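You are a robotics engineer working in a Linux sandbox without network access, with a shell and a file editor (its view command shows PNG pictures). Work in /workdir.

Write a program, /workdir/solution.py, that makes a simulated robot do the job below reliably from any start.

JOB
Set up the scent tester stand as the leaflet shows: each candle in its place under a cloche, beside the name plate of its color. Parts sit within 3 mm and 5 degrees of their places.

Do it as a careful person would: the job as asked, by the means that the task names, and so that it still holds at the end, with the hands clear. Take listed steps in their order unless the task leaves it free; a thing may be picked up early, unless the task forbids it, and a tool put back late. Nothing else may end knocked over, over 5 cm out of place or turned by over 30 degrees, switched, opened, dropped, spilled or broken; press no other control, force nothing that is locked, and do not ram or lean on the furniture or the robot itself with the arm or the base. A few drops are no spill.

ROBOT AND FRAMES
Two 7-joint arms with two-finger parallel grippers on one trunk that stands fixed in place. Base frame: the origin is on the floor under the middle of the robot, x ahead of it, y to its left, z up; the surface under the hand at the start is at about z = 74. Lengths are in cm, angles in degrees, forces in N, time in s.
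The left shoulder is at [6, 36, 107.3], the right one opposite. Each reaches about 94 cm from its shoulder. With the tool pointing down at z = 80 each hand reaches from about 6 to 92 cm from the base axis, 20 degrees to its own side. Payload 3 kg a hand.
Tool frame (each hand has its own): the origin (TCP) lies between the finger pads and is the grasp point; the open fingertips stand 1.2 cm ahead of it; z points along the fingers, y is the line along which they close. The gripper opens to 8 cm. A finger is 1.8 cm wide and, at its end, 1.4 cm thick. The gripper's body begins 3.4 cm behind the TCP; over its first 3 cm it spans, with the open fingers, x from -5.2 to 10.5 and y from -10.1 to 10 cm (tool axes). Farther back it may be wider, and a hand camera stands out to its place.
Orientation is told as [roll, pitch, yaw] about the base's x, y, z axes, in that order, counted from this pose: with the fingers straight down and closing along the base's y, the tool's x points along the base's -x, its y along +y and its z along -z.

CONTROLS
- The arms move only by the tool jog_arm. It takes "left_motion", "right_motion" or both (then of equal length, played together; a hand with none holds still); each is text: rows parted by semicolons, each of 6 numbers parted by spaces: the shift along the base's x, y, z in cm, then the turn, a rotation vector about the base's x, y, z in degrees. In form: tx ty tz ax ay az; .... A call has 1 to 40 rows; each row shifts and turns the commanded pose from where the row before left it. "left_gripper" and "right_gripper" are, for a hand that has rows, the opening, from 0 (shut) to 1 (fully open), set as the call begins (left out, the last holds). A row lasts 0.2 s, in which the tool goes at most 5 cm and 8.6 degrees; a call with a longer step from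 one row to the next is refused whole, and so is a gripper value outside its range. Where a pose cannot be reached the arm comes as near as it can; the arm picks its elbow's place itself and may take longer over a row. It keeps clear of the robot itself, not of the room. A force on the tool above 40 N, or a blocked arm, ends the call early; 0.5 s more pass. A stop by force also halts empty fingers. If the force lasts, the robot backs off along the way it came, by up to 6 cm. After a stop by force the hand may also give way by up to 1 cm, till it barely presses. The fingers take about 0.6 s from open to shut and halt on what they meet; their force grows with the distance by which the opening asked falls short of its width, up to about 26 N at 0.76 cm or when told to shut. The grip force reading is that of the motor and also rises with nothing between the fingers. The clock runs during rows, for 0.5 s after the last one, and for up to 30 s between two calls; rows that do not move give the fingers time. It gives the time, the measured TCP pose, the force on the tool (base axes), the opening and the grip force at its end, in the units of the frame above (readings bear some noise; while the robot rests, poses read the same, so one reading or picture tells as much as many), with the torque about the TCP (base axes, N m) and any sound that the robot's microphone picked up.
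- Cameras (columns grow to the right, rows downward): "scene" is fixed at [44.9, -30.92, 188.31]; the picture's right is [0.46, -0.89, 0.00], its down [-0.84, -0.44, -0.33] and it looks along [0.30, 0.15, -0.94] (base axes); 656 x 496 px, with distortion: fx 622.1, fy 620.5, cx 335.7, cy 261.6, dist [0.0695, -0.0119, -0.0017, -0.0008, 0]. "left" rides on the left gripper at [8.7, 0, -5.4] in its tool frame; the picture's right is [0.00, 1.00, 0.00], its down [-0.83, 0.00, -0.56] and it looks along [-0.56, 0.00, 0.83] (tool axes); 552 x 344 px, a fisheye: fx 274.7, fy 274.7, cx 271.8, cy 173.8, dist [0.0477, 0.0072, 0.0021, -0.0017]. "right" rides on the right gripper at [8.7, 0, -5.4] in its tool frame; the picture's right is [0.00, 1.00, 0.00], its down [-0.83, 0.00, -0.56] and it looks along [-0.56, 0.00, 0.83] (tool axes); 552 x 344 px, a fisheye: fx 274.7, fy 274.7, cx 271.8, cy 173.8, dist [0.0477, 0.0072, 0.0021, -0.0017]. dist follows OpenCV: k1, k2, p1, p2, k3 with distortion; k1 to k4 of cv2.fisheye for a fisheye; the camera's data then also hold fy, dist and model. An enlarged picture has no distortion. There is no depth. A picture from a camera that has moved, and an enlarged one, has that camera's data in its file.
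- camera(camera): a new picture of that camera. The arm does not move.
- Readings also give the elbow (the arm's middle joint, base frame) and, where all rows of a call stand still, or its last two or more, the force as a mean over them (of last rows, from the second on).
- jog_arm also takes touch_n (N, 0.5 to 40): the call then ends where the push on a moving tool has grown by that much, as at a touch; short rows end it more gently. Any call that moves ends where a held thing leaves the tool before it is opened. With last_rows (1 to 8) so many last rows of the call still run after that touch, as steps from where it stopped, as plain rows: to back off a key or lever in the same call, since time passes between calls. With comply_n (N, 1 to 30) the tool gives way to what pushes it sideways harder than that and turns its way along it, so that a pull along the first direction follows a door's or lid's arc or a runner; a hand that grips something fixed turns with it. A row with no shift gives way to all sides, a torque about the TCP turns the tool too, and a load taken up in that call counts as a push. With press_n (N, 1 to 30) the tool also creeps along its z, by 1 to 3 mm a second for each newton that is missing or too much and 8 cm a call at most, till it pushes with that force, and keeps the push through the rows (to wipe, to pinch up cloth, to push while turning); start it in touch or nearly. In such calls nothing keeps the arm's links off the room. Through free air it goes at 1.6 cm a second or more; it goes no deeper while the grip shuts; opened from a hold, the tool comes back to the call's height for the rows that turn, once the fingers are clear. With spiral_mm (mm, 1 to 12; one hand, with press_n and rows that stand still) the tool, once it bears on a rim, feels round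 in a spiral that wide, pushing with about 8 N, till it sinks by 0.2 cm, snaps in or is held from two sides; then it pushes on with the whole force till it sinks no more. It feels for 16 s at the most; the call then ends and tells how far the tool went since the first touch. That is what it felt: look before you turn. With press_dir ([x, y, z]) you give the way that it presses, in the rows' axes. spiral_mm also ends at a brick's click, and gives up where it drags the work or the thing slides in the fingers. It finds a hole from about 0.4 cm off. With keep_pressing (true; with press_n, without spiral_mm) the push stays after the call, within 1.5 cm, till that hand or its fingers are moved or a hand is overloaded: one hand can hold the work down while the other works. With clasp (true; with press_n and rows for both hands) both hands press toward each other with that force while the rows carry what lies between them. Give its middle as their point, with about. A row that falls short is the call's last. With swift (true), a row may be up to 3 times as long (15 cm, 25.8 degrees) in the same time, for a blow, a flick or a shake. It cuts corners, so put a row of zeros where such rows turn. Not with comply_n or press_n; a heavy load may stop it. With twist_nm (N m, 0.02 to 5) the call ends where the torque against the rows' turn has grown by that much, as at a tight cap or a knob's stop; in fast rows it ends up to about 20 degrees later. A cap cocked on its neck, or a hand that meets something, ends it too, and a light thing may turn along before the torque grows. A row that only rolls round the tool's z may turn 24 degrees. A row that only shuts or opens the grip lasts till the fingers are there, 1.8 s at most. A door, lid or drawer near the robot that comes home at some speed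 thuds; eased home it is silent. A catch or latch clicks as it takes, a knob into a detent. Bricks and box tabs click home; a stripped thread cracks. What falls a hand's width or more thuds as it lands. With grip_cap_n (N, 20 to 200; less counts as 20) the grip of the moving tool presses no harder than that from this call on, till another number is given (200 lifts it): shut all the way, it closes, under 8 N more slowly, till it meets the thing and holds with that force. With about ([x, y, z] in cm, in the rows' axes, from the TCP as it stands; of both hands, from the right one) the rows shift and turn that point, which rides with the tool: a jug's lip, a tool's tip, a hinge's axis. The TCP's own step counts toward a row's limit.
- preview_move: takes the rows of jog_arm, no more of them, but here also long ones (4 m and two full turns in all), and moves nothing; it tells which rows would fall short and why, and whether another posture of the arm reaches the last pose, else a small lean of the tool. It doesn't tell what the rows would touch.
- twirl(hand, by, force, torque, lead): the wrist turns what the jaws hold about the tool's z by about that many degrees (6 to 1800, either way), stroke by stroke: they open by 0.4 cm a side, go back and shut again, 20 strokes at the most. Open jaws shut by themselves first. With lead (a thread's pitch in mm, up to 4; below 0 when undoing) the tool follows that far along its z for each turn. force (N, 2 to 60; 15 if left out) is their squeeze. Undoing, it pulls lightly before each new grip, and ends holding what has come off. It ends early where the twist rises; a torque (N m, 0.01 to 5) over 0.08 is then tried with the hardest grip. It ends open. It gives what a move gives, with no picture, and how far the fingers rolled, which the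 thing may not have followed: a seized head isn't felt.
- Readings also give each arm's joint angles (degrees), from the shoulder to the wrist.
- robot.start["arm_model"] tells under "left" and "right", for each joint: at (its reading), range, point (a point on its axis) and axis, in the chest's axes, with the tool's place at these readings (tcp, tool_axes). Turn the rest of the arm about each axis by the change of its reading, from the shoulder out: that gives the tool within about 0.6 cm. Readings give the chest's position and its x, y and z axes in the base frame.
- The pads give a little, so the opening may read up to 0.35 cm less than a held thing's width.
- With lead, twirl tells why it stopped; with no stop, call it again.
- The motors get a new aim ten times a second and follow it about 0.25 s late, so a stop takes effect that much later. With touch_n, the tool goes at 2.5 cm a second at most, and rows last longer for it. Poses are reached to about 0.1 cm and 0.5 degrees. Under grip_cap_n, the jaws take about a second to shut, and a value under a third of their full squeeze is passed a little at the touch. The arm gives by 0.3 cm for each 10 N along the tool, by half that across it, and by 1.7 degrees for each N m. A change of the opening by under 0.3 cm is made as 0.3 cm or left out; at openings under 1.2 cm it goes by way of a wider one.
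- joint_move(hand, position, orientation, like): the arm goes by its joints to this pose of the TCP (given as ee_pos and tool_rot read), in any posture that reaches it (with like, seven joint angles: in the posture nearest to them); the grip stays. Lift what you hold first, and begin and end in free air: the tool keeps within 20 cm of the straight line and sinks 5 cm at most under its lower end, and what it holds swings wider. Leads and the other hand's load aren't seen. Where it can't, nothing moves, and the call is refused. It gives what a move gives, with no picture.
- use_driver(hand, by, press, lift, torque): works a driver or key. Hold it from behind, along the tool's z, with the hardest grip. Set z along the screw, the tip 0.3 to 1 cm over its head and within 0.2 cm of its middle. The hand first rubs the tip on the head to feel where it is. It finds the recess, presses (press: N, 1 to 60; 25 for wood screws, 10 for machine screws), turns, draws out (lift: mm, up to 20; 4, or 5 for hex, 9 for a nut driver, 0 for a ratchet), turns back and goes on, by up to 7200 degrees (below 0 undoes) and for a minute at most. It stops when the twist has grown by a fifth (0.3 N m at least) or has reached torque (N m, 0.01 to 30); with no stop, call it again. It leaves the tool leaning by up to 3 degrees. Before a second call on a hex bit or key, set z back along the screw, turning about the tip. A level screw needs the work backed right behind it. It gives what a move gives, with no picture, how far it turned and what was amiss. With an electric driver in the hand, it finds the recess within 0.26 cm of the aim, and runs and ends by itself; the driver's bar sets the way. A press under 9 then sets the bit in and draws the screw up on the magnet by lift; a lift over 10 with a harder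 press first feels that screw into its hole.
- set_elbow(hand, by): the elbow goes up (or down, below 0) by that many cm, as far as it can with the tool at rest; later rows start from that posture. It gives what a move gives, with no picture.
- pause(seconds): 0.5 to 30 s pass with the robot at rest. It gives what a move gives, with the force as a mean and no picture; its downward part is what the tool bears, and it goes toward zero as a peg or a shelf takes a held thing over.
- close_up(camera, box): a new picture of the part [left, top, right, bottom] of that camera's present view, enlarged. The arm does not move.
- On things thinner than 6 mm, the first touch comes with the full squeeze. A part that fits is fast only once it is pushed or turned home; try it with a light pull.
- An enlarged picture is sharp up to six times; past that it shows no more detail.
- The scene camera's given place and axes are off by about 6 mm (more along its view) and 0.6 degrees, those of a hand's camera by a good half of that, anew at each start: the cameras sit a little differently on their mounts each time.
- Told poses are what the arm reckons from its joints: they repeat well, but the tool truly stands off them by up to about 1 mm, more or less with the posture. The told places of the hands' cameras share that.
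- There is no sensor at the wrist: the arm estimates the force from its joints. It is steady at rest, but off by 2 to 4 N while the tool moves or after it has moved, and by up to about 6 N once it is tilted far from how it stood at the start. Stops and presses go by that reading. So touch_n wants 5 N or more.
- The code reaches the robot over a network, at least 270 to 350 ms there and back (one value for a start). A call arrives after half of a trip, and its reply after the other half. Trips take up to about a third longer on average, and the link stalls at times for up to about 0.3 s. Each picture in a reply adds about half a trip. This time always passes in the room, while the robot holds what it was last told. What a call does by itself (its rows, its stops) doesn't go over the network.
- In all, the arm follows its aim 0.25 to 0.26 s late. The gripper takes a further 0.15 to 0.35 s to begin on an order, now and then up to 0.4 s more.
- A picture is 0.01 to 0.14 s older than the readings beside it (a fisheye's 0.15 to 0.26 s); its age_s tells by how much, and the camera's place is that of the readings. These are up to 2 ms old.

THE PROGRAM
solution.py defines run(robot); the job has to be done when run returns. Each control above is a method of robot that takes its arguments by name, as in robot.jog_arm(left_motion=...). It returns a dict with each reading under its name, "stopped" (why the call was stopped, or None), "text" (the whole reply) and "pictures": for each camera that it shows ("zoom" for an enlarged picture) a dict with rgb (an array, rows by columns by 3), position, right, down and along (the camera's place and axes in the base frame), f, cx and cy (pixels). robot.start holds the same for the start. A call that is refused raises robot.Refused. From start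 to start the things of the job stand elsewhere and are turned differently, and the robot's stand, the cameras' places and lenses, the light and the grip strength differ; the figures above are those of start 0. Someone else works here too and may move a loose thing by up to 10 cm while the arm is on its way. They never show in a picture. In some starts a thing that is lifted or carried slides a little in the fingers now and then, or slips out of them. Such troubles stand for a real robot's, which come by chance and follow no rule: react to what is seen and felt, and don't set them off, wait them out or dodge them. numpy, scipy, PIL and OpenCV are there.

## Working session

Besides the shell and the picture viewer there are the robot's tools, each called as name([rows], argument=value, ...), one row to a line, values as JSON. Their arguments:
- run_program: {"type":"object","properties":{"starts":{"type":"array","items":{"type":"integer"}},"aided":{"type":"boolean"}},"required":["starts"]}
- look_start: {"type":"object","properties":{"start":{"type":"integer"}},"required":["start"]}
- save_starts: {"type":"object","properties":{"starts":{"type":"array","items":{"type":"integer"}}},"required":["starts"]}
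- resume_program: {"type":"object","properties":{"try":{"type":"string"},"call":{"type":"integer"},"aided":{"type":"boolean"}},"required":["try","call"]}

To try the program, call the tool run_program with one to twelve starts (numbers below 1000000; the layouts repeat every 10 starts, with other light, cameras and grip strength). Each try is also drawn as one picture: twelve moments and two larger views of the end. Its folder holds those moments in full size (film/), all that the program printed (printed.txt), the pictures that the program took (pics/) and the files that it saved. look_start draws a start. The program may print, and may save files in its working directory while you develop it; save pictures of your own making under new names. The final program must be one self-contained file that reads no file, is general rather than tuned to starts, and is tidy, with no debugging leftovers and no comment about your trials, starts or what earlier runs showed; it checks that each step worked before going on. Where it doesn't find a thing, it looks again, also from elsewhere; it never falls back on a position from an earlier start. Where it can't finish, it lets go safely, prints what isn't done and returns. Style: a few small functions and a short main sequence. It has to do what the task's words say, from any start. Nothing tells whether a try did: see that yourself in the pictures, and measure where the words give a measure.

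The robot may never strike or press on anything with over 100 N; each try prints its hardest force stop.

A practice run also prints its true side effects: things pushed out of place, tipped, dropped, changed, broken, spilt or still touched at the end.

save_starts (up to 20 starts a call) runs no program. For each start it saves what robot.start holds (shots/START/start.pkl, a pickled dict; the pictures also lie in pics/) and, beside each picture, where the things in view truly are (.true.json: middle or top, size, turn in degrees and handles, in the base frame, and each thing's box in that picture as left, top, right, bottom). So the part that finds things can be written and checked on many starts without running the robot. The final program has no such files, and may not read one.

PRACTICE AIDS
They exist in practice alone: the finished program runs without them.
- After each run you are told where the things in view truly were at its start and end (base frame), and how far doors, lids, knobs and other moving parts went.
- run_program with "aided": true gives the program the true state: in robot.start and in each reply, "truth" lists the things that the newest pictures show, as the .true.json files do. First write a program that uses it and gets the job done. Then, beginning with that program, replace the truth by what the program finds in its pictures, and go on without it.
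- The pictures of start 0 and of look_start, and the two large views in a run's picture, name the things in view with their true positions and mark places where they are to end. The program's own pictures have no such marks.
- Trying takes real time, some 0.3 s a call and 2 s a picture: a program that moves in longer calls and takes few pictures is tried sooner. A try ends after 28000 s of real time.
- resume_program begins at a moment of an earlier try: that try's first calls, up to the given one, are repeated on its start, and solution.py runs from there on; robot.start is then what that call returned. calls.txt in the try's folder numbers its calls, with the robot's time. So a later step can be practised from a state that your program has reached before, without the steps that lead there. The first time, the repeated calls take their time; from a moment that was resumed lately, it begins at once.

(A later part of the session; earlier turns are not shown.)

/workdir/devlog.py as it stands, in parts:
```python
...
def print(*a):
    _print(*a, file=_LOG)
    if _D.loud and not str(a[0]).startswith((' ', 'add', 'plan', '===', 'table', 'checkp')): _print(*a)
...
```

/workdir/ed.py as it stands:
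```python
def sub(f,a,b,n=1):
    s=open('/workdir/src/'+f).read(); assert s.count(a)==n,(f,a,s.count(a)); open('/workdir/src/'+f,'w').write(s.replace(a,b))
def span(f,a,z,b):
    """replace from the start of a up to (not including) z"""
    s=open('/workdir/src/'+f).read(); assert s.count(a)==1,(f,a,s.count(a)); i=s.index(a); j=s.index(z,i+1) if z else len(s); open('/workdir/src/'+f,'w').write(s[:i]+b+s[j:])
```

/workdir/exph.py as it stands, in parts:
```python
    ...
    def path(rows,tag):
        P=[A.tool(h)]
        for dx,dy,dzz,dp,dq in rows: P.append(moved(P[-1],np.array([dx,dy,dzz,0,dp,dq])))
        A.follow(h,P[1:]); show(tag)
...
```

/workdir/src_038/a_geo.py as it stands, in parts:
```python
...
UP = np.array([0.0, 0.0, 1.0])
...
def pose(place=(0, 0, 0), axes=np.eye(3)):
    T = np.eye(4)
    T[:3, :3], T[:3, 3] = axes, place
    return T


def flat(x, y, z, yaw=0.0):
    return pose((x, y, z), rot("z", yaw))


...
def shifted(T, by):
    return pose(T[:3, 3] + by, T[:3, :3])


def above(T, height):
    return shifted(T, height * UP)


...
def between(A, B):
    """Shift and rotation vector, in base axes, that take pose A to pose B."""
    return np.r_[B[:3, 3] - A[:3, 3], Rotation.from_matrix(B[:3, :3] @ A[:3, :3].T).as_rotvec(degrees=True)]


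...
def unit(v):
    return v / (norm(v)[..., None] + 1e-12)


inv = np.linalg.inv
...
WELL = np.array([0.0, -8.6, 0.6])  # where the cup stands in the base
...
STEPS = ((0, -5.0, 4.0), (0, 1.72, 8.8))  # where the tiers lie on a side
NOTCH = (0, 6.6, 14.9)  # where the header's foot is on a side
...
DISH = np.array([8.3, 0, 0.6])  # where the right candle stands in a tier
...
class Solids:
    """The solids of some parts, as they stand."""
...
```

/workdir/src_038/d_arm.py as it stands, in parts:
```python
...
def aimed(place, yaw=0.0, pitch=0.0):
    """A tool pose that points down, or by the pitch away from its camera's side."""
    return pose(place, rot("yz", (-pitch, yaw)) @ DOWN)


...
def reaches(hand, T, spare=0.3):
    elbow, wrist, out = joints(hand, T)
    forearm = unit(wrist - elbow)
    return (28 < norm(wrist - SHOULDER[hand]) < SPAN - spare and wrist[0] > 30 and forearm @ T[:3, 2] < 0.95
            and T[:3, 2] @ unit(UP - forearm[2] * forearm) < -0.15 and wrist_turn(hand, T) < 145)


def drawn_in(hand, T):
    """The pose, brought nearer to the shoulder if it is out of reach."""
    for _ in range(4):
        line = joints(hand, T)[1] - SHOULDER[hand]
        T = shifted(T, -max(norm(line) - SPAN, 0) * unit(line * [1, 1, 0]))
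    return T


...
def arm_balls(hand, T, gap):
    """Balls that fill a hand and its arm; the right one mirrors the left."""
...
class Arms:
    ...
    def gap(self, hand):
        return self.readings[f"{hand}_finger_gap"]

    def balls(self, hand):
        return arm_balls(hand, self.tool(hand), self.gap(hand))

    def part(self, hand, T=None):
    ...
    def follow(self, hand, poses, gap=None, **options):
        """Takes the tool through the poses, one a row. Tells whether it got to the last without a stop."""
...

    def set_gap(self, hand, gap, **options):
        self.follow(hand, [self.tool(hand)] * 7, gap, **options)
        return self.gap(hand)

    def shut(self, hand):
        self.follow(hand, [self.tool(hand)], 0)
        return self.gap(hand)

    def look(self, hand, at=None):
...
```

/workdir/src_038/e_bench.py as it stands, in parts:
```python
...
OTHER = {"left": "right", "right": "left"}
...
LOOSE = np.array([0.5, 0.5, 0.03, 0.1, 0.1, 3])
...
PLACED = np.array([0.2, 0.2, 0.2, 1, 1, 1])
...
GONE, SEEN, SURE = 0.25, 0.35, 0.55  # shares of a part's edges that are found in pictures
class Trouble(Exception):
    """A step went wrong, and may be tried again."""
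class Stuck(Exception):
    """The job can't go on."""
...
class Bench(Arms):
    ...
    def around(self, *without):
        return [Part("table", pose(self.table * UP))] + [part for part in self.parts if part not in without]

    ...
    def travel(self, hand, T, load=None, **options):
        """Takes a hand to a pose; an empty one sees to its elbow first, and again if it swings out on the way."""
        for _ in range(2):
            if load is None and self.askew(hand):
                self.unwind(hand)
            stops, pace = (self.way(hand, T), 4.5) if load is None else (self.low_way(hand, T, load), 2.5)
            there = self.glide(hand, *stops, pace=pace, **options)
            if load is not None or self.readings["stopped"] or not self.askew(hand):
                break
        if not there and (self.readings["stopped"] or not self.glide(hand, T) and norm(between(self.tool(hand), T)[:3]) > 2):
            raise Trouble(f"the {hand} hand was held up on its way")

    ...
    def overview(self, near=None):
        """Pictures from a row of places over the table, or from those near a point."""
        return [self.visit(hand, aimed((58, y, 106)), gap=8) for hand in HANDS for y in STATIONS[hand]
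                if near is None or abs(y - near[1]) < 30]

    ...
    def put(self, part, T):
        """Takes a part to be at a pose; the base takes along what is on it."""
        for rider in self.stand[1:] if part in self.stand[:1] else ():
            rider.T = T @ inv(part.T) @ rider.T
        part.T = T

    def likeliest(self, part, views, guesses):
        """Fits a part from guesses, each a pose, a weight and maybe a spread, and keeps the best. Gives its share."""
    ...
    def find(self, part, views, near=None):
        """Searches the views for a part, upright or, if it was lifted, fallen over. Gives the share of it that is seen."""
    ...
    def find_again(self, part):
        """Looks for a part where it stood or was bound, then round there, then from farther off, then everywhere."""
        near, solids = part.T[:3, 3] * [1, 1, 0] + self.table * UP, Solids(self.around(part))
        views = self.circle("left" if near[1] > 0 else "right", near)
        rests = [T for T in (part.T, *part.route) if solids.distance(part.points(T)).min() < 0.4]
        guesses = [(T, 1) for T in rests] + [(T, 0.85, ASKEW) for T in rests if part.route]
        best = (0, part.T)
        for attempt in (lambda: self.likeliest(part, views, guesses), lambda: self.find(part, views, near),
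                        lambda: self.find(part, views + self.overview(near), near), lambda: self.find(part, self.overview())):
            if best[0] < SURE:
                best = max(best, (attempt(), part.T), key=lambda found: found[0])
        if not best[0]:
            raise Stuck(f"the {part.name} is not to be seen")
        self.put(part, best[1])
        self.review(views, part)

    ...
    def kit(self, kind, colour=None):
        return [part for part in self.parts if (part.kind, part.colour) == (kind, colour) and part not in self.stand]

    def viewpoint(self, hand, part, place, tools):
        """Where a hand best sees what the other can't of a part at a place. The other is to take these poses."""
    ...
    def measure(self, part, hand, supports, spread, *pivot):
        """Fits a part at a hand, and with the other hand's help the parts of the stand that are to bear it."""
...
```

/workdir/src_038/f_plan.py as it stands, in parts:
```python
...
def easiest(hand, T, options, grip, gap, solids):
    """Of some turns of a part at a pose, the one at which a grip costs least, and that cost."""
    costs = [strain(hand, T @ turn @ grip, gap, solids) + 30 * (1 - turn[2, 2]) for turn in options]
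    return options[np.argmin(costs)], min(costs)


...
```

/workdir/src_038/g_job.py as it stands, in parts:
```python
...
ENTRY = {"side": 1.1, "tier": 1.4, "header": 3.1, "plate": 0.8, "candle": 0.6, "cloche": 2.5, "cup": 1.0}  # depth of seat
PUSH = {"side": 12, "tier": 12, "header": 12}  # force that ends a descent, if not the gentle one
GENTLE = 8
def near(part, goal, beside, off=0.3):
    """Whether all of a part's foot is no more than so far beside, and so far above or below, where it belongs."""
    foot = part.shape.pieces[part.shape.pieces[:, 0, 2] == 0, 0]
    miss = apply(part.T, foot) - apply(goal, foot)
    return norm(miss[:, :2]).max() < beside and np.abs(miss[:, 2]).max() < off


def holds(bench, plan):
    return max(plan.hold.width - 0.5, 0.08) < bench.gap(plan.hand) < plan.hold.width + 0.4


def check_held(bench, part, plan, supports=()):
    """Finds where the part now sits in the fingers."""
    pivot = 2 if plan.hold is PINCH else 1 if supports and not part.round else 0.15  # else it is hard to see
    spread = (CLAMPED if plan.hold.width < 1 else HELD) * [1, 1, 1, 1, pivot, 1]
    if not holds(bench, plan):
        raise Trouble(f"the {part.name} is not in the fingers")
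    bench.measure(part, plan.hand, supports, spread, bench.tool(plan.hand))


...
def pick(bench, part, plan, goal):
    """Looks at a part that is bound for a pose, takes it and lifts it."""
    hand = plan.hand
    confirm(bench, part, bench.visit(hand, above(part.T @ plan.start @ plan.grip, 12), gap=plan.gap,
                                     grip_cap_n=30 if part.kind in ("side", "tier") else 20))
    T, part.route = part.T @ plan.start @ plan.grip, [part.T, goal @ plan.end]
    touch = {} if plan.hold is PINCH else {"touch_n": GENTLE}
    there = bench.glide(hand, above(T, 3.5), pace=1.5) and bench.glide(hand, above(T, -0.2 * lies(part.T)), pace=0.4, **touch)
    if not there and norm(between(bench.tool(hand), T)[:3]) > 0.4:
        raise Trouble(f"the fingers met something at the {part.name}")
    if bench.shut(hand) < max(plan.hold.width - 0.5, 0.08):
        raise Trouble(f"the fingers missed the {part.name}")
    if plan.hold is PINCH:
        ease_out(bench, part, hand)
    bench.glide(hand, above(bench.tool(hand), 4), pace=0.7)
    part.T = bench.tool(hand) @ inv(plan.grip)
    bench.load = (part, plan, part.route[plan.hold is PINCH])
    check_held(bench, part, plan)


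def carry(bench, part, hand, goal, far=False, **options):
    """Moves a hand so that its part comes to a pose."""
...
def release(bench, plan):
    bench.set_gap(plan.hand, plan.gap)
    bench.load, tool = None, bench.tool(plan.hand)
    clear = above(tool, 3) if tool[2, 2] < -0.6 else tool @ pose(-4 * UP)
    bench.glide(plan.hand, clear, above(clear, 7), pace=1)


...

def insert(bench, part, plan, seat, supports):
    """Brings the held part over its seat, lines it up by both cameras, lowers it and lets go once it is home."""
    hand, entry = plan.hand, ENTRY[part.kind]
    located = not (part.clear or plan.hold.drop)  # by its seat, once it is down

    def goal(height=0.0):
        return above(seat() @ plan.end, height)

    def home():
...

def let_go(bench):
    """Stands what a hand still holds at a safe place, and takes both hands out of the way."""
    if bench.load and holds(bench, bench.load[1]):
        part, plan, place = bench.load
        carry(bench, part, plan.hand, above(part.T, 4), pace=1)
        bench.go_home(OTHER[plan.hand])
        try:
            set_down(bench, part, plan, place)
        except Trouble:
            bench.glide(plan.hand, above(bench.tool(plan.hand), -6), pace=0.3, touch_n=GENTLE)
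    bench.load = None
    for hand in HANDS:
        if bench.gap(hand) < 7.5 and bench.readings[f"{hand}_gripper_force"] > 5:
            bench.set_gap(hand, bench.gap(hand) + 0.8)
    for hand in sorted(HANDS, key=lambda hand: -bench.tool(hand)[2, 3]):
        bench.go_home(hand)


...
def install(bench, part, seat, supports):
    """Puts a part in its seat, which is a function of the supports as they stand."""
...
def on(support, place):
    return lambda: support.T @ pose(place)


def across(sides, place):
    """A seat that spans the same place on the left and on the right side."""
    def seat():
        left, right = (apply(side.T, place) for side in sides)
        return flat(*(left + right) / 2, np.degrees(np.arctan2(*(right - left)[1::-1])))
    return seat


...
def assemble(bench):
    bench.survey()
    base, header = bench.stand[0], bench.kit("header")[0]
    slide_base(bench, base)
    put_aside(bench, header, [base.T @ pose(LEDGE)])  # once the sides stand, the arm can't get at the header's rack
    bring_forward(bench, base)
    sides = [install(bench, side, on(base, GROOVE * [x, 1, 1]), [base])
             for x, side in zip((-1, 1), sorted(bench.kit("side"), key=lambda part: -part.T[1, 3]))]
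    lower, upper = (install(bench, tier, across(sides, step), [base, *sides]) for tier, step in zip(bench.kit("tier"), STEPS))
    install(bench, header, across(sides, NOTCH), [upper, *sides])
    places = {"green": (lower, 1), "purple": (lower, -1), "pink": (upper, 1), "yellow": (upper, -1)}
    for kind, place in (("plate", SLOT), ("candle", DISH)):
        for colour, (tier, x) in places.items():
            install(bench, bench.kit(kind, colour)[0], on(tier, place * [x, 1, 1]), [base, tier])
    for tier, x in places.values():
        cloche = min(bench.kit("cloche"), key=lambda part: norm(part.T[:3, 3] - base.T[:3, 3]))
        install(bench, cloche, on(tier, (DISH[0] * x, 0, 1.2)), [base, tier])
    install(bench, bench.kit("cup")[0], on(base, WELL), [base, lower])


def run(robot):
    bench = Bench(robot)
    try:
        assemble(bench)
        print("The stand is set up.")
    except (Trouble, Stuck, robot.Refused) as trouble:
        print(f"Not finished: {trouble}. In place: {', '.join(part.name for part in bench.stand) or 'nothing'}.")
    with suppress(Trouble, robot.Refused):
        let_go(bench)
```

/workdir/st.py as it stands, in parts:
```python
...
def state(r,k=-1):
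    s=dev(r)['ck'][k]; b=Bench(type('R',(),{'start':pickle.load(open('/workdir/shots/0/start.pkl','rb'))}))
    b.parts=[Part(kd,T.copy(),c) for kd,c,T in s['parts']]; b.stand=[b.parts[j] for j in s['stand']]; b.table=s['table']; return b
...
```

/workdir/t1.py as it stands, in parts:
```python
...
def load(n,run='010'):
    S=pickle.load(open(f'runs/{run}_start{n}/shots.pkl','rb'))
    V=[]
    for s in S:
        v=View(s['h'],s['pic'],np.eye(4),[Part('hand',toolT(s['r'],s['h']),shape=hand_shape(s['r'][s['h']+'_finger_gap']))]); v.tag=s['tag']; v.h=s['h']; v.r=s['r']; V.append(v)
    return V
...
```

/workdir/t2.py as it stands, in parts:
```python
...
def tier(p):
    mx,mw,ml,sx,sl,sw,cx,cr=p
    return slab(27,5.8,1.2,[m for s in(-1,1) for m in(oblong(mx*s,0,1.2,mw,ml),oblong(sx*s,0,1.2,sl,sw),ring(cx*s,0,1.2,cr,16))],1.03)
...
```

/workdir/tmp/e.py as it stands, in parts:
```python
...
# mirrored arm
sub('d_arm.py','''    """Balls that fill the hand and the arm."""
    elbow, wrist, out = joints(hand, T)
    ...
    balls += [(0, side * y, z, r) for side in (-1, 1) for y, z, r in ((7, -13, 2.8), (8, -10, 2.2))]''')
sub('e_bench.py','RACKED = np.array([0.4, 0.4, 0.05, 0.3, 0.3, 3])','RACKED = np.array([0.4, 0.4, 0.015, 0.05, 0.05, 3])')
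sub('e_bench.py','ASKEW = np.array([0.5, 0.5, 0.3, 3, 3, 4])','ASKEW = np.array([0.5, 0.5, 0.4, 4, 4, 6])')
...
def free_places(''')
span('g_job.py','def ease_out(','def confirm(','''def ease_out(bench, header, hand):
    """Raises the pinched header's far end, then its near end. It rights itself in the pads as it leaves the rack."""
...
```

```bash
cd /workdir; cat st.py; cat ed.py; grep -h "^plan .* candle" runs/038_*/log.txt | awk '{print $2,$0}' | sed 's/->\[[^]]*\]//' | sort | cut -c1-230 | sed 's/tool0.*tool1//' | awk '{$1="";print}' | cut -c1-140
```

```text
"""library: state(run,k) -> bench with the parts of checkpoint k; why(b,part,T)"""
from fv import *
def state(r,k=-1):
    s=dev(r)['ck'][k]; b=Bench(type('R',(),{'start':pickle.load(open('/workdir/shots/0/start.pkl','rb'))}))
    b.parts=[Part(kd,T.copy(),c) for kd,c,T in s['parts']]; b.stand=[b.parts[j] for j in s['stand']]; b.table=s['table']; return b
def why(b,part,T,hands=HANDS,holds=None,pitches=(0,10,-10,18,-18,25,-25,30,35),without=()):
    others=b.around(part,*without)+[Part(part.kind,T)]; S=Solids(others); own=[p for p in others for _ in p.shape.solids]
    for hand,hold,pitch in product(hands,holds or HOLDS[part.kind],pitches):
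        height = hold.tips + 1.2 * np.cos(np.radians(pitch)) + 0.9 * abs(np.sin(np.radians(pitch)))
        grip, gap = aimed((hold.x, hold.y, height), hold.yaw, pitch), max(hold.width + 0.8, 2); res=[]
        for turn in turns(part):
            P0=T@turn@grip
            if not reaches(hand,P0,.1): continue
            w=[]
            for i,P in enumerate([above(P0,d) for d in (0,1.5,4,8,12)]):
                B=arm_balls(hand,drawn_in(hand,P),gap); D=S.distances(B[:,:3])-B[:,3]; k,j=np.unravel_index(D.argmin(),D.shape)
                w.append((round(float(D.min()),2),own[k].name,i,apply(inv(P),B[j,:3]).round(1).tolist(),round(float(bearing(P0)[5]))))
            res.append(min(w))
        if res: print(hand,hold.yaw,hold.tips,pitch,sorted(res)[::-1][:2])
def sub(f,a,b,n=1):
    s=open('/workdir/src/'+f).read(); assert s.count(a)==n,(f,a,s.count(a)); open('/workdir/src/'+f,'w').write(s.replace(a,b))
def span(f,a,z,b):
    """replace from the start of a up to (not including) z"""
    s=open('/workdir/src/'+f).read(); assert s.count(a)==1,(f,a,s.count(a)); i=s.index(a); j=s.index(z,i+1) if z else len(s); open('/workdir/src/'+f,'w').write(s[:i]+b+s[j:])
 plan green candle left cost 3.37 (0.0, 3.8, 0.0, 0.0, 1.2, 1.5, 0.0) [ 63.97 -18.28 81.42 0.04 -0.4 30.75] 1.0s
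 plan green candle left cost 3.46 (0.0, 3.8, 0.0, 0.0, 1.2, 1.5, 0.0) [ 63.87 -17.77 81.64 0.2 -9.95 -29.18] 0.7s
 plan green candle right cost 3.08 (0.0, 3.8, 0.0, 0.0, 1.2, 1.5, 0.0) [ 63.72 -22.23 81.44 0.05 -0.33 29.02] 0.9s
 plan green candle right cost 3.09 (0.0, 3.8, 0.0, 0.0, 1.2, 1.5, 0.0) [ 63.78 -27.31 81.55 -0.13 -0.25 29.44] 0.9s
 plan green candle right cost 3.11 (0.0, 3.8, 0.0, 0.0, 1.2, 1.5, 0.0) [ 63.76 -23.8 81.53 -0.06 -0.15 29.26] 0.9s
 plan green candle right cost 3.15 (0.0, 3.8, 0.0, 0.0, 1.2, 1.5, 0.0) [ 63.96 -22.34 81.37 -0.02 -0.23 29.84] 0.9s
 plan green candle right cost 3.18 (0.0, 3.8, 0.0, 0.0, 1.2, 1.5, 0.0) [ 64.03 -17.35 81.46 0.12 -0.07 29.99] 1.3s
 plan green candle right cost 3.24 (0.0, 3.8, 0.0, 0.0, 1.2, 1.5, 0.0) [ 63.73 -28.65 81.46 -0.07 -0.09 28.34] 0.8s
 plan green candle right cost 3.35 (0.0, 3.8, 0.0, 0.0, 1.2, 1.5, 0.0) [ 63.87 -17.77 81.51 0.14 -0.15 30.83] 1.4s
 plan green candle right cost 3.36 (0.0, 3.8, 0.0, 0.0, 1.2, 1.5, 0.0) [ 63.97 -17.81 81.36 0. -0.21 30.35] 1.4s
 plan pink candle left cost 0.58 (0.0, 3.8, 0.0, 0.0, 0.7, 0.0, 0.0) [ 59. 28.9 75.82 0. 0. -15. ] 0.2s
 plan pink candle right cost 4.02 (0.0, 3.8, 0.0, 0.0, 0.7, 0.0, 0.0) [ 70.84 -17.38 86.03 -0.04 -25.09 30.25] 0.6s
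 plan pink candle right cost 4.13 (0.0, 3.8, 0.0, 0.0, 0.7, 0.0, 0.0) [ 70.67 -22.34 85.94 -0.02 -25. 29.47] 0.8s
 plan pink candle right cost 4.16 (0.0, 3.8, 0.0, 0.0, 0.7, 0.0, 0.0) [ 70.42 -28.9 86. -0.16 -24.99 28.28] 0.7s
 plan pink candle right cost 4.16 (0.0, 3.8, 0.0, 0.0, 0.7, 0.0, 0.0) [ 70.56 -22.34 85.99 -0.02 -25.07 29.17] 0.8s
 plan pink candle right cost 4.19 (0.0, 3.8, 0.0, 0.0, 0.7, 0.0, 0.0) [ 70.66 -27.56 86.02 0.03 -25.07 29.84] 0.8s
 plan pink candle right cost 4.19 (0.0, 3.8, 0.0, 0.0, 0.7, 0.0, 0.0) [ 70.62 -17.77 85.95 0.1 -24.96 29.93] 0.9s
 plan pink candle right cost 4.26 (0.0, 3.8, 0.0, 0.0, 0.7, 0.0, 0.0) [ 70.58 -17.53 86.13 0. -24.9 30.48] 0.9s
 plan pink candle right cost 4.30 (0.0, 3.8, 0.0, 0.0, 0.7, 0.0, 0.0) [ 70.55 -23.83 85.96 -0.09 -25.08 29.81] 0.8s
 plan pink candle right cost 4.41 (0.0, 3.8, 0.0, 0.0, 0.7, 0.0, 0.0) [ 70.73 -18.17 86. 0.08 -25.08 30.82] 0.8s
 plan purple candle left cost 3.01 (0.0, 3.8, 0.0, 0.0, 1.2, 1.5, 0.0) [ 64.01 -10.93 81.57 0.21 -0.49 -30.27] 1.3s
 plan purple candle left cost 3.06 (0.0, 3.8, 0.0, 0.0, 1.2, 1.5, 0.0) [ 64.24 -12.12 81.51 0.02 -0.23 -31.68] 1.0s
 plan purple candle left cost 3.11 (0.0, 3.8, 0.0, 0.0, 1.2, 1.5, 0.0) [ 63.99 -5.75 81.43 0.02 -0.27 -30.24] 1.2s
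 plan purple candle left cost 3.15 (0.0, 3.8, 0.0, 0.0, 1.2, 1.5, 0.0) [ 63.76 -1.75 81.48 0.26 -0.31 -29.13] 0.7s
 plan purple candle left cost 3.25 (0.0, 3.8, 0.0, 0.0, 1.2, 1.5, 0.0) [ 64.11 -0.82 81.48 0.02 -0.16 -29.69] 1.1s
 plan purple candle left cost 3.28 (0.0, 3.8, 0.0, 0.0, 1.2, 1.5, 0.0) [ 64. -7.19 81.52 -0.08 -0.07 -30.58] 1.1s
 plan purple candle left cost 3.35 (0.0, 3.8, 0.0, 0.0, 1.2, 1.5, 0.0) [ 63.96 -1.1 81.55 0.05 -10.09 -29.69] 0.9s
 plan purple candle left cost 3.37 (0.0, 3.8, 0.0, 0.0, 1.2, 1.5, 0.0) [ 63.66 -1.12 81.57 0.03 -0.02 -29.38] 0.7s
 plan purple candle left cost 3.38 (0.0, 3.8, 0.0, 0.0, 1.2, 1.5, 0.0) [ 64.06 -5.64 81.54 0.13 -0.26 -30.91] 0.8s
 plan yellow candle left cost 0.59 (0.0, 3.8, 0.0, 0.0, 0.7, 0.0, 0.0) [ 62. 28.4 75.75 0. 0. -15. ] 0.2s
 plan yellow candle left cost 3.89 (0.0, 3.8, 0.0, 0.0, 0.7, 0.0, 0.0) [ 70.61 -7.17 86.07 -0.02 -24.97 -30.48] 0.6s
 plan yellow candle left cost 3.98 (0.0, 3.8, 0.0, 0.0, 0.7, 0.0, 0.0) [ 70.97 -12.33 86.04 0.02 -25.12 -31.65] 0.5s
 plan yellow candle left cost 3.99 (0.0, 3.8, 0.0, 0.0, 0.7, 0.0, 0.0) [ 70.78 -0.84 86.05 0.06 -25.19 -29.71] 1.3s
 plan yellow candle left cost 4.02 (0.0, 3.8, 0.0, 0.0, 0.7, 0.0, 0.0) [ 70.83 -5.7 86.04 0.01 -25.02 -31.08] 1.2s
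 plan yellow candle left cost 4.06 (0.0, 3.8, 0.0, 0.0, 0.7, 0.0, 0.0) [ 70.64 -10.96 86.12 0.26 -25.11 -30.25] 1.2s
 plan yellow candle left cost 4.16 (0.0, 3.8, 0.0, 0.0, 0.7, 0.0, 0.0) [ 70.67 -1.15 85.97 0.01 -24.94 -29.91] 0.4s
 plan yellow candle left cost 4.19 (0.0, 3.8, 0.0, 0.0, 0.7, 0.0, 0.0) [ 70.41 -1.65 86.02 0.17 -25.19 -29.21] 0.4s
 plan yellow candle left cost 4.21 (0.0, 3.8, 0.0, 0.0, 0.7, 0.0, 0.0) [ 70.5 -0.92 86.11 0.06 -24.99 -29.39] 0.4s
 plan yellow candle left cost 4.26 (0.0, 3.8, 0.0, 0.0, 0.7, 0.0, 0.0) [ 70.82 -5.78 85.93 -0.16 -25.02 -30.17] 0.7s
```

```bash
cd /workdir; cat t17.py; cat t18.py; cat mk.sh; wc -l mock.py; grep -n "=== step" runs/038_start242/log.txt | cut -c1-70
```

```text
from fv import *
r=sys.argv[1]; col=sys.argv[2]; D=dev(r); P0=[T for k,c,T in D['ck'][-1]['parts'] if k=='plate' and c==col][0]
L=open(rundir(r)+'/log.txt').read()
import re
for i,f in enumerate(D['fits']):
    if i<int(sys.argv[3]) or len(f['views'])!=2 or len(f['parts'])<2: continue
    fr,P,V,O,_=loadfit(r,i); me=[o for o in O+P if o.kind=='plate' and o.colour==col][0]; O=[o for o in O+P if o is not me]; T0=me.T
    s=fit([([me],np.array([.1,.1,.05,4,1,1]))],[me],V,O,.6)[me]
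    print(i,f['n'],P[0].name,'tilt',tp(inv(T0)@me.T)[3].round(1),round(s,2),end=' | ')
from fv import *
r='038_start242'; ims=[]
for i in (168,169):
    fr,P,V,O,_=loadfit(r,i); pl=[o for o in O if o.kind=='plate' and o.colour=='yellow'][0]
    h=V[0].screens[0]; B=arm_balls('left',h.T,3.8); d=Solids([pl]).distances(B[:,:3])[0]-B[:,3]; j=d.argmin()
    print(i,'room',d.min().round(2),apply(inv(h.T),B[j,:3]).round(1),B[j,3],'in plate',apply(inv(pl.T),B[j,:3]).round(2),'candle in tool',apply(inv(h.T),P[0].T[:3,3]).round(2))
    ims+=[crop(v,[pl,h],O+P,size=640,margin=60) for v in V]
vt.sheet(ims,2,'/workdir/tmp/a.png')
export OMP_NUM_THREADS=1 OPENBLAS_NUM_THREADS=1
printf '%s\n' "$@" | xargs -P2 -I{} sh -c 'timeout 280 python /workdir/mock.py {} > /tmp/mock{}.out 2>&1'
for n in "$@"; do echo "--- $n: $(grep -v checkpoints /tmp/mock$n.out | tail -3) $(grep -o 'cpu=.*' /tmp/mock$n.out)"; done
61 mock.py
1:=== step 0 survey  call 0 t=0 cpu=0
41:=== step 1 slide_base base call 35 t=86 cpu=139
68:=== step 2 put_aside header call 59 t=193 cpu=146
82:=== step 3 install side call 73 t=237 cpu=161
109:=== step 4 install side call 95 t=306 cpu=163
137:=== step 5 install tier call 118 t=366 cpu=164
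166:=== step 6 install tier call 142 t=432 cpu=168
192:=== step 7 install header call 166 t=497 cpu=172
218:=== step 8 install green plate call 189 t=560 cpu=174
243:=== step 9 install purple plate call 212 t=622 cpu=176
276:=== step 10 install pink plate call 238 t=686 cpu=179
301:=== step 11 install yellow plate call 261 t=746 cpu=182
325:=== step 12 install green candle call 284 t=802 cpu=185
368:=== step 13 install purple candle call 327 t=955 cpu=226
395:=== step 14 install pink candle call 350 t=1016 cpu=233
420:=== step 15 install yellow candle call 374 t=1086 cpu=242
444:=== step 16 install cloche call 397 t=1143 cpu=246
469:=== step 17 install cloche call 420 t=1206 cpu=250
493:=== step 18 install cloche call 444 t=1271 cpu=253
518:=== step 19 install cloche call 467 t=1333 cpu=257
542:=== step 20 install cup call 490 t=1396 cpu=262
```

```bash
cd /workdir; cat > t20.py <<'E'
from st import *
b=state('038_start242',14)
def table(colour,hand,tier,x,pitches,yaws,tips,gap):
    part=[p for p in b.parts if p.kind=='candle' and p.colour==colour][0]
    T=tier.T@pose(DISH*[x,1,1]); others=b.around(part); S=Solids(others); own=[p.name for p in others for _ in p.shape.solids]
    for pitch in pitches:
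        row=[]
        for yaw in yaws:
            h=tips+1.2*np.cos(np.radians(pitch))+.9*abs(np.sin(np.radians(pitch)))
            P=aimed(T[:3,3]+h*UP,yaw,pitch)
            if not reaches(hand,P,.1): row.append('      -      '); continue
            room=np.min([S.room(arm_balls(hand,drawn_in(hand,above(P,d)),gap)) for d in (0,.7,1.5,4,8,12)],0)
            pl=min(r for r,o in zip(room,own) if 'plate' in o); ot=min((r,o) for r,o in zip(room,own) if 'plate' not in o and 'tier' not in o)
            row.append(f'{pl:5.2f}/{ot[0]:5.2f}{ot[1][:2]}')
        print(f'{pitch:4}',' '.join(row))
tiers=[p for p in b.stand if p.kind=='tier']
Y=range(-60,-14,5); print('yellow',list(Y))
table('yellow','left',tiers[1],-1,(10,18,22,25,30,35),Y,.7,4.6)
print('tips 1.2'); table('yellow','left',tiers[1],-1,(18,25,30),Y,1.2,4.6)
print('purple'); table('purple','left',tiers[0],-1,(0,10,18),Y,1.2,4.6)
E
python t20.py
```

```text
yellow [-60, -55, -50, -45, -40, -35, -30, -25, -20, -15]
  10  1.85/-1.25si  1.61/-1.08he  1.38/-1.20he  1.14/-1.31si  0.91/-0.92si  0.70/-0.55si  0.42/-0.26si  0.16/-0.08si -0.07/-0.10si -0.33/-0.10si
  18  1.75/-1.13he  1.51/-1.17he  1.28/-1.21si  1.04/-0.86si  0.81/-0.51si  0.60/-0.19si  0.32/ 0.15si  0.06/ 0.01si -0.14/-0.07si -0.43/-0.07si
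  22  1.71/-1.09he  1.47/-1.19si  1.23/-1.00si  1.00/-0.63si  0.77/-0.30si  0.55/ 0.01si  0.28/ 0.31si  0.01/ 0.07si -0.16/-0.05si -0.43/-0.05si
  25  1.68/-1.17he  1.44/-1.19si  1.20/-0.82si  0.97/-0.47si  0.74/-0.15si  0.52/ 0.19si  0.25/ 0.36si -0.02/ 0.11si -0.19/-0.04si -0.40/-0.04si
  30  1.64/-1.24si  1.40/-0.88si  1.16/-0.52si  0.92/-0.19si  0.69/ 0.13si  0.48/ 0.52si  0.20/ 0.45si -0.06/ 0.19si -0.23/-0.01si -0.35/-0.03si
  35  1.61/-0.95si  1.36/-0.57si  1.12/-0.22si       -             -             -             -             -             -             -      
tips 1.2
  18  1.75/-1.12he  1.51/-1.16he  1.28/-0.96he  1.04/-0.86si  0.81/-0.50si  0.60/-0.18si  0.32/ 0.15si  0.06/ 0.46si -0.14/ 0.43si -0.43/ 0.43si
  25  1.68/-1.16he  1.44/-0.96he  1.20/-0.82si  0.96/-0.46si  0.74/-0.14si  0.52/ 0.19si  0.25/ 0.60si -0.02/ 0.52si -0.19/ 0.46si -0.40/ 0.46si
  30  1.64/-1.08he  1.40/-0.88si  1.16/-0.52si  0.92/-0.18si  0.69/ 0.13si  0.48/ 0.52si  0.20/ 0.74si -0.06/ 0.57si -0.23/ 0.48si -0.35/ 0.47si
purple
   0  2.03/ 0.20si  1.79/-0.05si  1.56/-0.03si  1.33/-0.03si  1.10/-0.06si  0.88/ 0.10si  0.62/ 0.40si  0.35/ 0.41si  0.10/ 0.41si -0.15/ 0.41si
  10  1.89/-0.02si  1.65/-0.03si  1.42/ 0.06si  1.18/ 0.12si  0.96/ 0.18si  0.74/ 0.43si  0.47/ 0.53si  0.21/ 0.46si -0.03/ 0.46si -0.29/ 0.46si
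  18  1.80/-0.19si  1.56/-0.05si  1.32/ 0.08si  1.08/ 0.20si  0.85/ 0.40si  0.64/ 0.68si  0.37/ 0.62si  0.11/ 0.51si -0.11/ 0.49si -0.38/ 0.49si
```

```bash
cd /workdir; cat > t21.py <<'E'
import sys,glob,pickle
exec(open('dv.py').read().split('def ')[0])
for d in sorted(sum((glob.glob(f'runs/{r}_*') for r in sys.argv[1:]),[])):
    F=pickle.load(open(d+'/dev.pkl','rb'))['fits']; out={}
    for f in F:
        if f['parts'][0][0]=='candle' and len(f['freedoms'][0])==3 and f['views'] and f['freedoms'][0][2][2,2]<0:
            tool=f['freedoms'][0][2]; G=inv(f['after'][0])@tool
            v=tool[:3,3]-f['after'][0][:3,3]; x=unit(tool[:3,0]*[1,1,0])
            out.setdefault(f['parts'][0][1],[]).append(f"{v@x:.2f}")
    print(d[5:],' | '.join(k[:2]+' '+' '.join(v[:4]) for k,v in out.items()))
E
python t21.py 038; sed -n 420,443p runs/038_start242/log.txt | cut -c1-220
```

```text
038_start240 gr 0.04 -0.08 -0.06 -0.07 | pu 0.12 0.05 0.07 0.03 | pi -0.08 0.07 -0.01 0.05 | ye 0.05 -0.14 -0.15 -0.17
038_start241 gr 0.04 0.02 -0.01 -0.05 | pu 0.01 0.03 0.03 -0.01 | pi 0.12 0.19 0.18 0.15 | ye -0.05 -0.07 -0.11 -0.12
038_start242 gr 0.02 -0.15 -0.16 -0.21 | pu 0.10 -0.05 -0.03 -0.09 | pi 0.07 -0.02 0.02 -0.00 | ye -0.15 -0.26 -0.21 -0.21
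038_start243 gr 0.05 -0.05 -0.04 -0.07 | pu -0.06 -0.07 -0.01 -0.03 | pi 0.10 0.06 0.06 0.06 | ye 0.04 -0.01 -0.04 -0.07
038_start244 gr 0.04 -0.13 -0.08 -0.12 | pu 0.03 0.06 0.04 0.05 | pi 0.01 -0.05 -0.01 -0.04 | ye -0.11 -0.06 -0.07 -0.05
038_start245 gr 0.02 -0.07 -0.04 -0.03 | pu 0.06 -0.07 -0.10 -0.10 | pi 0.05 0.02 0.09 -0.01 | ye -0.07 -0.14 -0.14 -0.14
038_start246 pi 0.04 0.03 0.21 0.12 | gr -0.14 -0.24 -0.22 -0.28 | pu 0.11 0.08 0.09 0.04 | ye 0.06 -0.11 -0.07 -0.10
038_start247 gr -0.03 -0.11 -0.09 -0.13 | pu 0.03 -0.01 0.02 -0.03 | pi 0.08 0.14 0.18 0.18 | ye 0.16 -0.03 0.02 0.04
038_start248 ye -0.01 -0.04 0.01 -0.06 | gr 0.04 -0.13 -0.11 -0.12 | pu -0.03 -0.08 -0.07 -0.10 | pi 0.18 0.02 0.06 0.05
038_start249 
=== step 15 install yellow candle call 374 t=1086 cpu=242
plan yellow candle ->[70.5  -0.92 83.95] left cost 4.21 (0.0, 3.8, 0.0, 0.0, 0.7, 0.0, 0.0) tool0 [ 72.21   9.45  76.11   0.04 -24.94 -75.24] tool1 [ 70.5   -0.92  86.11   0.06 -24.99 -29.39] 0.4s
     #375 q r [-22.   6. -10. 110.   1.  64. -32.] at [ 56. -66. 108.   0.   0.   0.]
     #376 q l [ 14.  37.   6.  98.  31.  35. -81.] at [ 72.   9.  88.   0. -25. -75.]
  #377 f165 refit yellow candle at [ 72.16   9.36  73.94   0.04   0.06 -90.19] moved [-0.05 -0.09  0.04] sh 0.64 dT=[ 0.06 -0.04 -0.06] dyaw=0.0 tilt=0
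      err True [-0.05 -0.09 -0.   -0.   -0.01  0.04]
    #379 jog l [72.17, 9.3, 76.17] F [1.2, -0.2, -0.1] gap 4.65 0.0
    #380 jog l [72.17, 9.3, 76.16] F [1.2, -0.1, -0.2] gap 3.7 18.8
  #382 f166 measure yellow candle at [ 72.16   9.45  78.15   0.47   1.28 -75.45] moved [-0.04  0.13  0.13  1.21  0.02  0.06] sh 0.71 gap 3.7 dT=[ 0.06 -0.08  0.15] dyaw=0.0 tilt=0
   way yellow candle foot z [ 8 12 17 21 22 13] 0.4s
     #383 q l [ 44.  39. -14. 100.  24.  17. -16.] at [ 71.  -1.  89.  -0. -26. -29.]
  view yellow candle right eye [  9. -16.  29.] [ 75.  -9. 109.   0. -10. 120.]
     #384 q r [  8.  42.  19.  55.  -3.  85. -97.] at [ 75.  -9. 109.   0. -10. 120.]
  #386 f167 measure yellow candle at [ 70.31  -0.95  87.09  -0.26  -0.14 -29.36] moved [-0.19  0.01  0.05 -0.25  0.12  0.01] sh 0.80 0.61 0.73 gap 3.7 dT=[ 0.01 -0.04  0.19] dyaw=0.0 tilt=1
      err False [-0.16 -0.01  2.01 -0.26  0.07  0.16]
    #387 jog l [70.73, -0.96, 87.1] F [0.9, -0.7, 0.4] gap 3.7 18.0
  #389 f168 measure yellow candle at [ 70.49  -0.95  85.1   -0.1   -0.46 -29.33] moved [ 0.02 -0.05 -0.   -0.01 -0.35  0.03] sh 0.83 0.67 0.77 gap 3.7 dT=[-0.02 -0.05  0.2 ] dyaw=0.0 tilt=1
      err True [-0.    0.01  0.01 -0.23 -0.29  0.28]
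    #391 jog l [70.75, -1.02, 86.06] F [-1.6, 0.2, 5.6] gap 3.7 18.4
  #393 f169 measure yellow candle at [ 70.53  -0.98  84.06   0.3    0.61 -29.74] moved [0.03 0.02 0.   0.6  0.42 0.04] sh 0.81 0.77 0.76 gap 3.7 dT=[0.03 0.   0.16] dyaw=0.0 tilt=0
      err True [ 0.04 -0.    0.06  0.64  0.42 -0.11]
      err True [ 0.04 -0.    0.06  0.64  0.42 -0.11]
  #397 f170 measure yellow candle at [ 70.5   -0.96  84.04  -0.4    0.79 -89.63] moved [0.01 0.02 0.04 0.86 0.44 0.02] sh 0.79 0.70 0.81 gap 4.6 dT=[0.01 0.03 0.14] dyaw=0.0 tilt=0
      err True [ 0.05  0.02  0.07  0.9   0.48 -0.11]
```

```bash
cd /workdir; grep -h "END worst" runs/03[2-8]*/log.txt | cut -c1-140; grep -h "measure .* plate" runs/03[68]*/log.txt | grep -E "gap (2\.0|5\.2|1\.9|5\.1)" | grep -o "measure [a-z]* plate\|tilt=[0-9]*" | paste - - | sort | uniq -c | sort -k3 | awk '{printf "%s ",$0; if(NR%3==0)print ""}'
```

```text
END worst [(0.18, 'tier', 0), (0.16, 'purple name', 0), (0.16, 'green name', 0)] 15 tilt 0
END worst [(0.28, 'cloche', 0), (0.21, 'header', 0), (0.21, 'green tester', 0)] 15 tilt 0
END worst [(0.24, 'yellow name', 7), (0.16, 'purple tester', 0), (0.14, 'yellow tester', 0)] 15 tilt 7
END worst [(0.2, 'purple tester', 0), (0.16, 'cloche', 0), (0.14, 'purple name', 0)] 15 tilt 0
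END worst [(0.27, 'yellow tester', 0), (0.22, 'yellow name', 0), (0.22, 'cloche', 0)] 15 tilt 0
END worst [(0.14, 'header', 0), (0.14, 'cloche', 0), (0.11, 'cloche', 0)] 15 tilt 0
END worst [(0.21, 'cloche', 0), (0.2, 'green tester', 0), (0.11, 'cloche', 0)] 15 tilt 0
END worst [(0.21, 'purple name', 0), (0.16, 'green tester', 0), (0.16, 'green name', 0)] 15 tilt 0
END worst [(0.19, 'green tester', 0), (0.17, 'pink tester', 0), (0.14, 'stepped', 0)] 15 tilt 0
END worst [(36.33, 'green tester', 0), (30.96, 'green name', 0), (30.46, 'pink tester', 0)] 15 tilt 90
      1 tilt=0	       1 tilt=1	measure green plate       6 tilt=0	measure green plate 
      7 tilt=0	measure pink plate       1 tilt=1	measure purple plate       6 tilt=0	measure purple plate 
      6 measure green plate	tilt=0       3 measure green plate	tilt=1       8 measure pink plate	measure yellow plate 
      6 measure purple plate	tilt=0       2 measure purple plate	tilt=1       5 measure yellow plate	tilt=0 
      1 measure yellow plate	tilt=1 
```

```bash
cd /workdir; grep -H "FOUND header\|FOUND side" runs/03*/log.txt | sed 's/runs.//; s/log.txt://' | cut -c1-200 | awk '!s[substr($0,1,12)]++'; grep -h "^add header" runs/038*/log.txt | cut -c1-140 | head -5; grep -h "refit header" runs/03[68]*/log.txt | grep -o "sh 0\.[0-9]*" | sort | tr '\n' ' '
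```

```text
033_start216/  #89 FOUND header [ 91.02  -9.06  74.44   0.16  -0.09 -90.04] [0.21, 0.86] dT=[ 0.11  0.04 -0.16] dyaw=-0.0 tilt=0
033_start217/  #231 FOUND header [ 57.07 -18.39  75.47   0.12   0.07 -90.27] [0.73, 0.73] dT=[ 0.06  0.01 -0.13] dyaw=-0.3 tilt=0
033_start219/  #244 FOUND header [ 57.4  -13.9   75.42   0.16  -0.22 -89.52] [0.7, 0.7] dT=[ 0.19 -0.09 -0.18] dyaw=-0.5 tilt=0
035_start220/  #91 FOUND header [ 89.55 -13.43  74.39  -0.06   0.1  -90.03] [0.46, 0.3, 0.53, 0.33, 0.4, 0.39] dT=[2.75 0.36 2.39] dyaw=-0.0 tilt=90
035_start221/  #77 FOUND header [ 91.02  -9.13  74.4   -1.02  -0.18 -90.23] [0.71, 0.24, 0.72, 0.26] dT=[ 0.16 -0.02 -0.2 ] dyaw=-0.2 tilt=0
035_start222/  #150 FOUND header [ 89.5   -9.06  74.41  -0.19  -0.12 -90.21] [0.51, 0.22, 0.52, 0.32, 0.29, 0.26] dT=[5.9  0.04 2.41] dyaw=-0.2 tilt=90
035_start223/  #195 FOUND header [ 75.59 -15.59  89.17   0.65  -0.08 -90.26] [0.76, 0.3, 0.75, 0.75, 0.33, 0.75] dT=[ 0.07  0.01 -0.23] dyaw=-0.3 tilt=0
035_start225/  #91 FOUND header [ 89.51  -9.73  74.4   -1.12  -0.07 -90.28] [0.5, 0.25, 0.51, 0.29, 0.26] dT=[5.05 0.68 2.4 ] dyaw=-4.3 tilt=90
035_start226/  #91 FOUND header [ 90.87  -9.02  74.41  -1.63  -0.23 -90.19] [0.85, 0.26, 0.85, 0.28] dT=[ 0.03  0.09 -0.19] dyaw=-0.2 tilt=0
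035_start228/  #92 FOUND header [ 91.16 -18.52  74.4   -0.92   1.06 -90.84] [0.74, 0.35, 0.82, 0.36] dT=[ 0.3  -0.06 -0.8 ] dyaw=-0.8 tilt=3
038_start249/  #103 FOUND header [ 88.54 -14.3   74.42   0.06  -0.   -90.06] [0.36, 0.25, 0.49, 0.3, 0.51] dT=[1.43 0.   1.52] dyaw=-0.1 tilt=113
add header [ 90.98 -14.01  74.49  -0.01  -0.02 -90.2 ] [0.47, 0.4] nv=16 dT=[ 0.08 -0.01 -0.11] dyaw=-0.2 tilt=0
add header [ 90.41  -8.69  74.5   -0.02   0.01 -90.14] [0.51, 0.47] nv=16 dT=[-0.49  0.31 -0.1 ] dyaw=-0.1 tilt=0
add header [ 90.99  -9.05  74.56  -0.04   0.   -90.14] [0.52, 0.47] nv=16 dT=[ 0.09 -0.05 -0.04] dyaw=-0.1 tilt=0
add header [ 90.94 -14.02  74.51  -0.02   0.   -90.05] [0.54, 0.45] nv=16 dT=[ 0.05 -0.02 -0.09] dyaw=-0.0 tilt=0
add header [ 90.41 -14.18  74.41   0.01   0.01 -90.06] [0.51, 0.46] nv=16 dT=[-0.49 -0.18 -0.19] dyaw=-0.1 tilt=0
sh 0.26 sh 0.32 sh 0.37 sh 0.42 sh 0.56 sh 0.59 sh 0.59 sh 0.62 sh 0.66 sh 0.67 sh 0.67 sh 0.67 sh 0.68 sh 0.68 sh 0.69 sh 0.70 sh 0.70 sh 0.71 sh 0.71 sh 0.72 sh 0.72 sh 0.73 sh 0.73 sh 0.74 sh 0.74 sh 0.75 sh 0.75 sh 0.76 sh 0.76 sh 0.78 sh 0.78 sh 0.79 sh 0.79 sh 0.80 sh 0.81 sh 0.82 sh 0.82 sh 0.83 sh 0.83 sh 0.83 sh 0.83 sh 0.87 
```

```bash
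cd /workdir; cat > /tmp/e1.py <<'E'
import sys; sys.path.insert(0,'/workdir')
from ed import *
# --- grips
sub('d_arm.py','''    def balls(self, hand):
        return arm_balls(hand, self.tool(hand), self.gap(hand))
''','''    def squeezes(self, hand):
        return self.readings[f"{hand}_gripper_force"] > 5
''')
sub('d_arm.py','''    def set_gap(self, hand, gap, **options):
        self.follow(hand, [self.tool(hand)] * 7, gap, **options)
        return self.gap(hand)

    def shut(self, hand):
        self.follow(hand, [self.tool(hand)], 0)
        return self.gap(hand)
''','''    def set_gap(self, hand, gap):
        self.follow(hand, [self.tool(hand)] * 7, gap)

    def shut(self, hand):
        self.follow(hand, [self.tool(hand)], 0)
''')
span('g_job.py','def holds(bench, plan):','def check_held','''def holds(bench, plan, slack=0.4):
    """Whether the fingers squeeze something that is as wide as the plan says, or a little wider."""
    width = plan.hold.width
    return bench.squeezes(plan.hand) and max(width - 0.5, width / 3) < bench.gap(plan.hand) < width + slack


''')
sub('g_job.py','''    if bench.shut(hand) < max(plan.hold.width - 0.5, 0.08):
''','''    bench.shut(hand)
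    if not holds(bench, plan, slack=plan.gap):
''')
sub('g_job.py','''bench.readings[f"{hand}_gripper_force"] > 5''','bench.squeezes(hand)')
# --- fallen header
span('e_bench.py','''        best = (0, part.T)
        for attempt''','        self.put(part, best[1])','''        attempts = (lambda: self.likeliest(part, views, guesses), lambda: self.find(part, views, near),
                    lambda: self.find(part, views + self.overview(near), near), lambda: self.find(part, self.overview()))
        best, least = (0, part.T), 0.6 if part.kind == "header" else SEEN  # a fallen header half fits an upright one
        for attempt in attempts:
            if best[0] < max(SURE, least):
                best = max(best, (attempt(), part.T), key=lambda found: found[0])
        if best[0] < least:
            raise Stuck(f"the {part.name} is not to be seen in a state in which it can be taken")
''')
sub('e_bench.py','hand was held up on its way','hand was stopped on its way')
# --- insert
span('g_job.py','def insert(bench, part, plan, seat, supports):','def let_go','''def roomiest(bench, part, plan, seat):
    """The turn at which the fingers, as they really hold a round part, have most room at its seat."""
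    off_centre = between(plan.grip, inv(part.T) @ bench.tool(plan.hand))[:3] * [1, 1, 0]
    options = [plan.end @ flat(0, 0, 0, yaw) for yaw in (0, -3, 3, -6, 6, -9, 9)]
    return easiest(plan.hand, seat, options, shifted(plan.grip, off_centre), plan.gap, Solids(bench.around(part)))[0]


def lower(bench, part, plan, seat, supports):
    """Lines the held part up just over its seat by both cameras, and lowers it. Tells whether it is home."""
    hand, entry, drop = plan.hand, ENTRY[part.kind], plan.hold.drop
    located = not (part.clear or drop)  # by its seat, once it is down

    def goal(height=0.0):
        return above(seat() @ plan.end, height)

    def home():
        return near(part, goal(drop), 0.45 if located else 0.2, min(0.3 + entry / 10, 0.45))

    for _ in range(3):
        carry(bench, part, hand, goal(entry + 0.5), pace=0.5, touch_n=GENTLE)
        check_held(bench, part, plan, supports)
        if near(part, goal(entry + 0.5), 0.2, 0.35):
            break
    carry(bench, part, hand, goal(entry + 0.3), pace=0.2)
    carry(bench, part, hand, goal(drop or -0.3), pace=0.2, touch_n=PUSH.get(part.kind, GENTLE))
    check_held(bench, part, plan, supports)
    if located and not home() and near(part, goal(), 0.45, entry + 0.15):  # it bears on its seat's rim
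        bench.follow(hand, [bench.tool(hand)] * 2, press_n=10, spiral_mm=3.5, press_dir=[0, 0, -1])
        check_held(bench, part, plan, supports)
    return home()


def insert(bench, part, plan, seat, supports):
    """Brings the held part over its seat while the other hand watches, and lets go once it is home."""
    hand, entry, goal = plan.hand, ENTRY[part.kind], seat() @ plan.end
    carry(bench, part, hand, above(goal, entry + 2.5), far=True)
    tool = goal @ inv(part.T) @ bench.tool(hand)
    tools = [tool, bench.tool(hand), above(tool, 10)]
    bench.travel(OTHER[hand], bench.viewpoint(OTHER[hand], part, above(goal, entry / 2), tools), gap=8)
    for _ in range(4):
        check_held(bench, part, plan, supports)
        if part.round:
            plan = plan._replace(end=roomiest(bench, part, plan, seat()))
        if lower(bench, part, plan, seat, supports):
            break
        carry(bench, part, hand, above(part.T, entry + 0.5), pace=0.5)
    else:
        bench.lost.append(bench.stand[0])
        raise Trouble(f"the {part.name} does not go home")
    release(bench, plan)
    part.T = seat()
    bench.measure(part, hand, supports, LOOSE if part.clear else PLACED)
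    if not near(part, seat(), 0.25 if part.clear else 0.3):
        raise Trouble(f"the {part.name} does not sit right")


''')
sub('g_job.py','''    lower, upper = (install(bench, tier, across(sides, step), [base, *sides]) for tier, step in zip(bench.kit("tier"), STEPS))
    install(bench, header, across(sides, NOTCH), [upper, *sides])
    places = {"green": (lower, 1), "purple": (lower, -1), "pink": (upper, 1), "yellow": (upper, -1)}''','''    low, high = (install(bench, tier, across(sides, step), [base, *sides])
                 for tier, step in zip(bench.kit("tier"), STEPS))
    install(bench, header, across(sides, NOTCH), [high, *sides])
    places = {"green": (low, 1), "purple": (low, -1), "pink": (high, 1), "yellow": (high, -1)}''')
sub('g_job.py','on(base, WELL), [base, lower])','on(base, WELL), [base, low])')
sub('g_job.py','''        print(f"Not finished: {trouble}. In place: {', '.join(part.name for part in bench.stand) or 'nothing'}.")''','''        left = [part.name for part in bench.parts if part not in bench.stand and "rack" not in part.kind]
        print(f"The stand is not finished, as {trouble}. Not in place: {', '.join(left) or 'all parts'}.")''')
E
python /tmp/e1.py; grep -n "\.balls(\|set_gap(" src/*.py | cut -c1-140; awk 'length>120{print FILENAME":"FNR": "length}' src/*.py | wc -l; python -m pyflakes --version 2>&1 | head -1
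```

```text
src/d_arm.py:146:    def set_gap(self, hand, gap):
src/g_job.py:87:    bench.set_gap(plan.hand, plan.gap)
src/g_job.py:173:            bench.set_gap(hand, bench.gap(hand) + 0.8)
src/g_job.py:277:        bench.set_gap(hand, 2)
src/g_job.py:281:        bench.set_gap(hand, 0)
23
python3.13: No module named pyflakes
```

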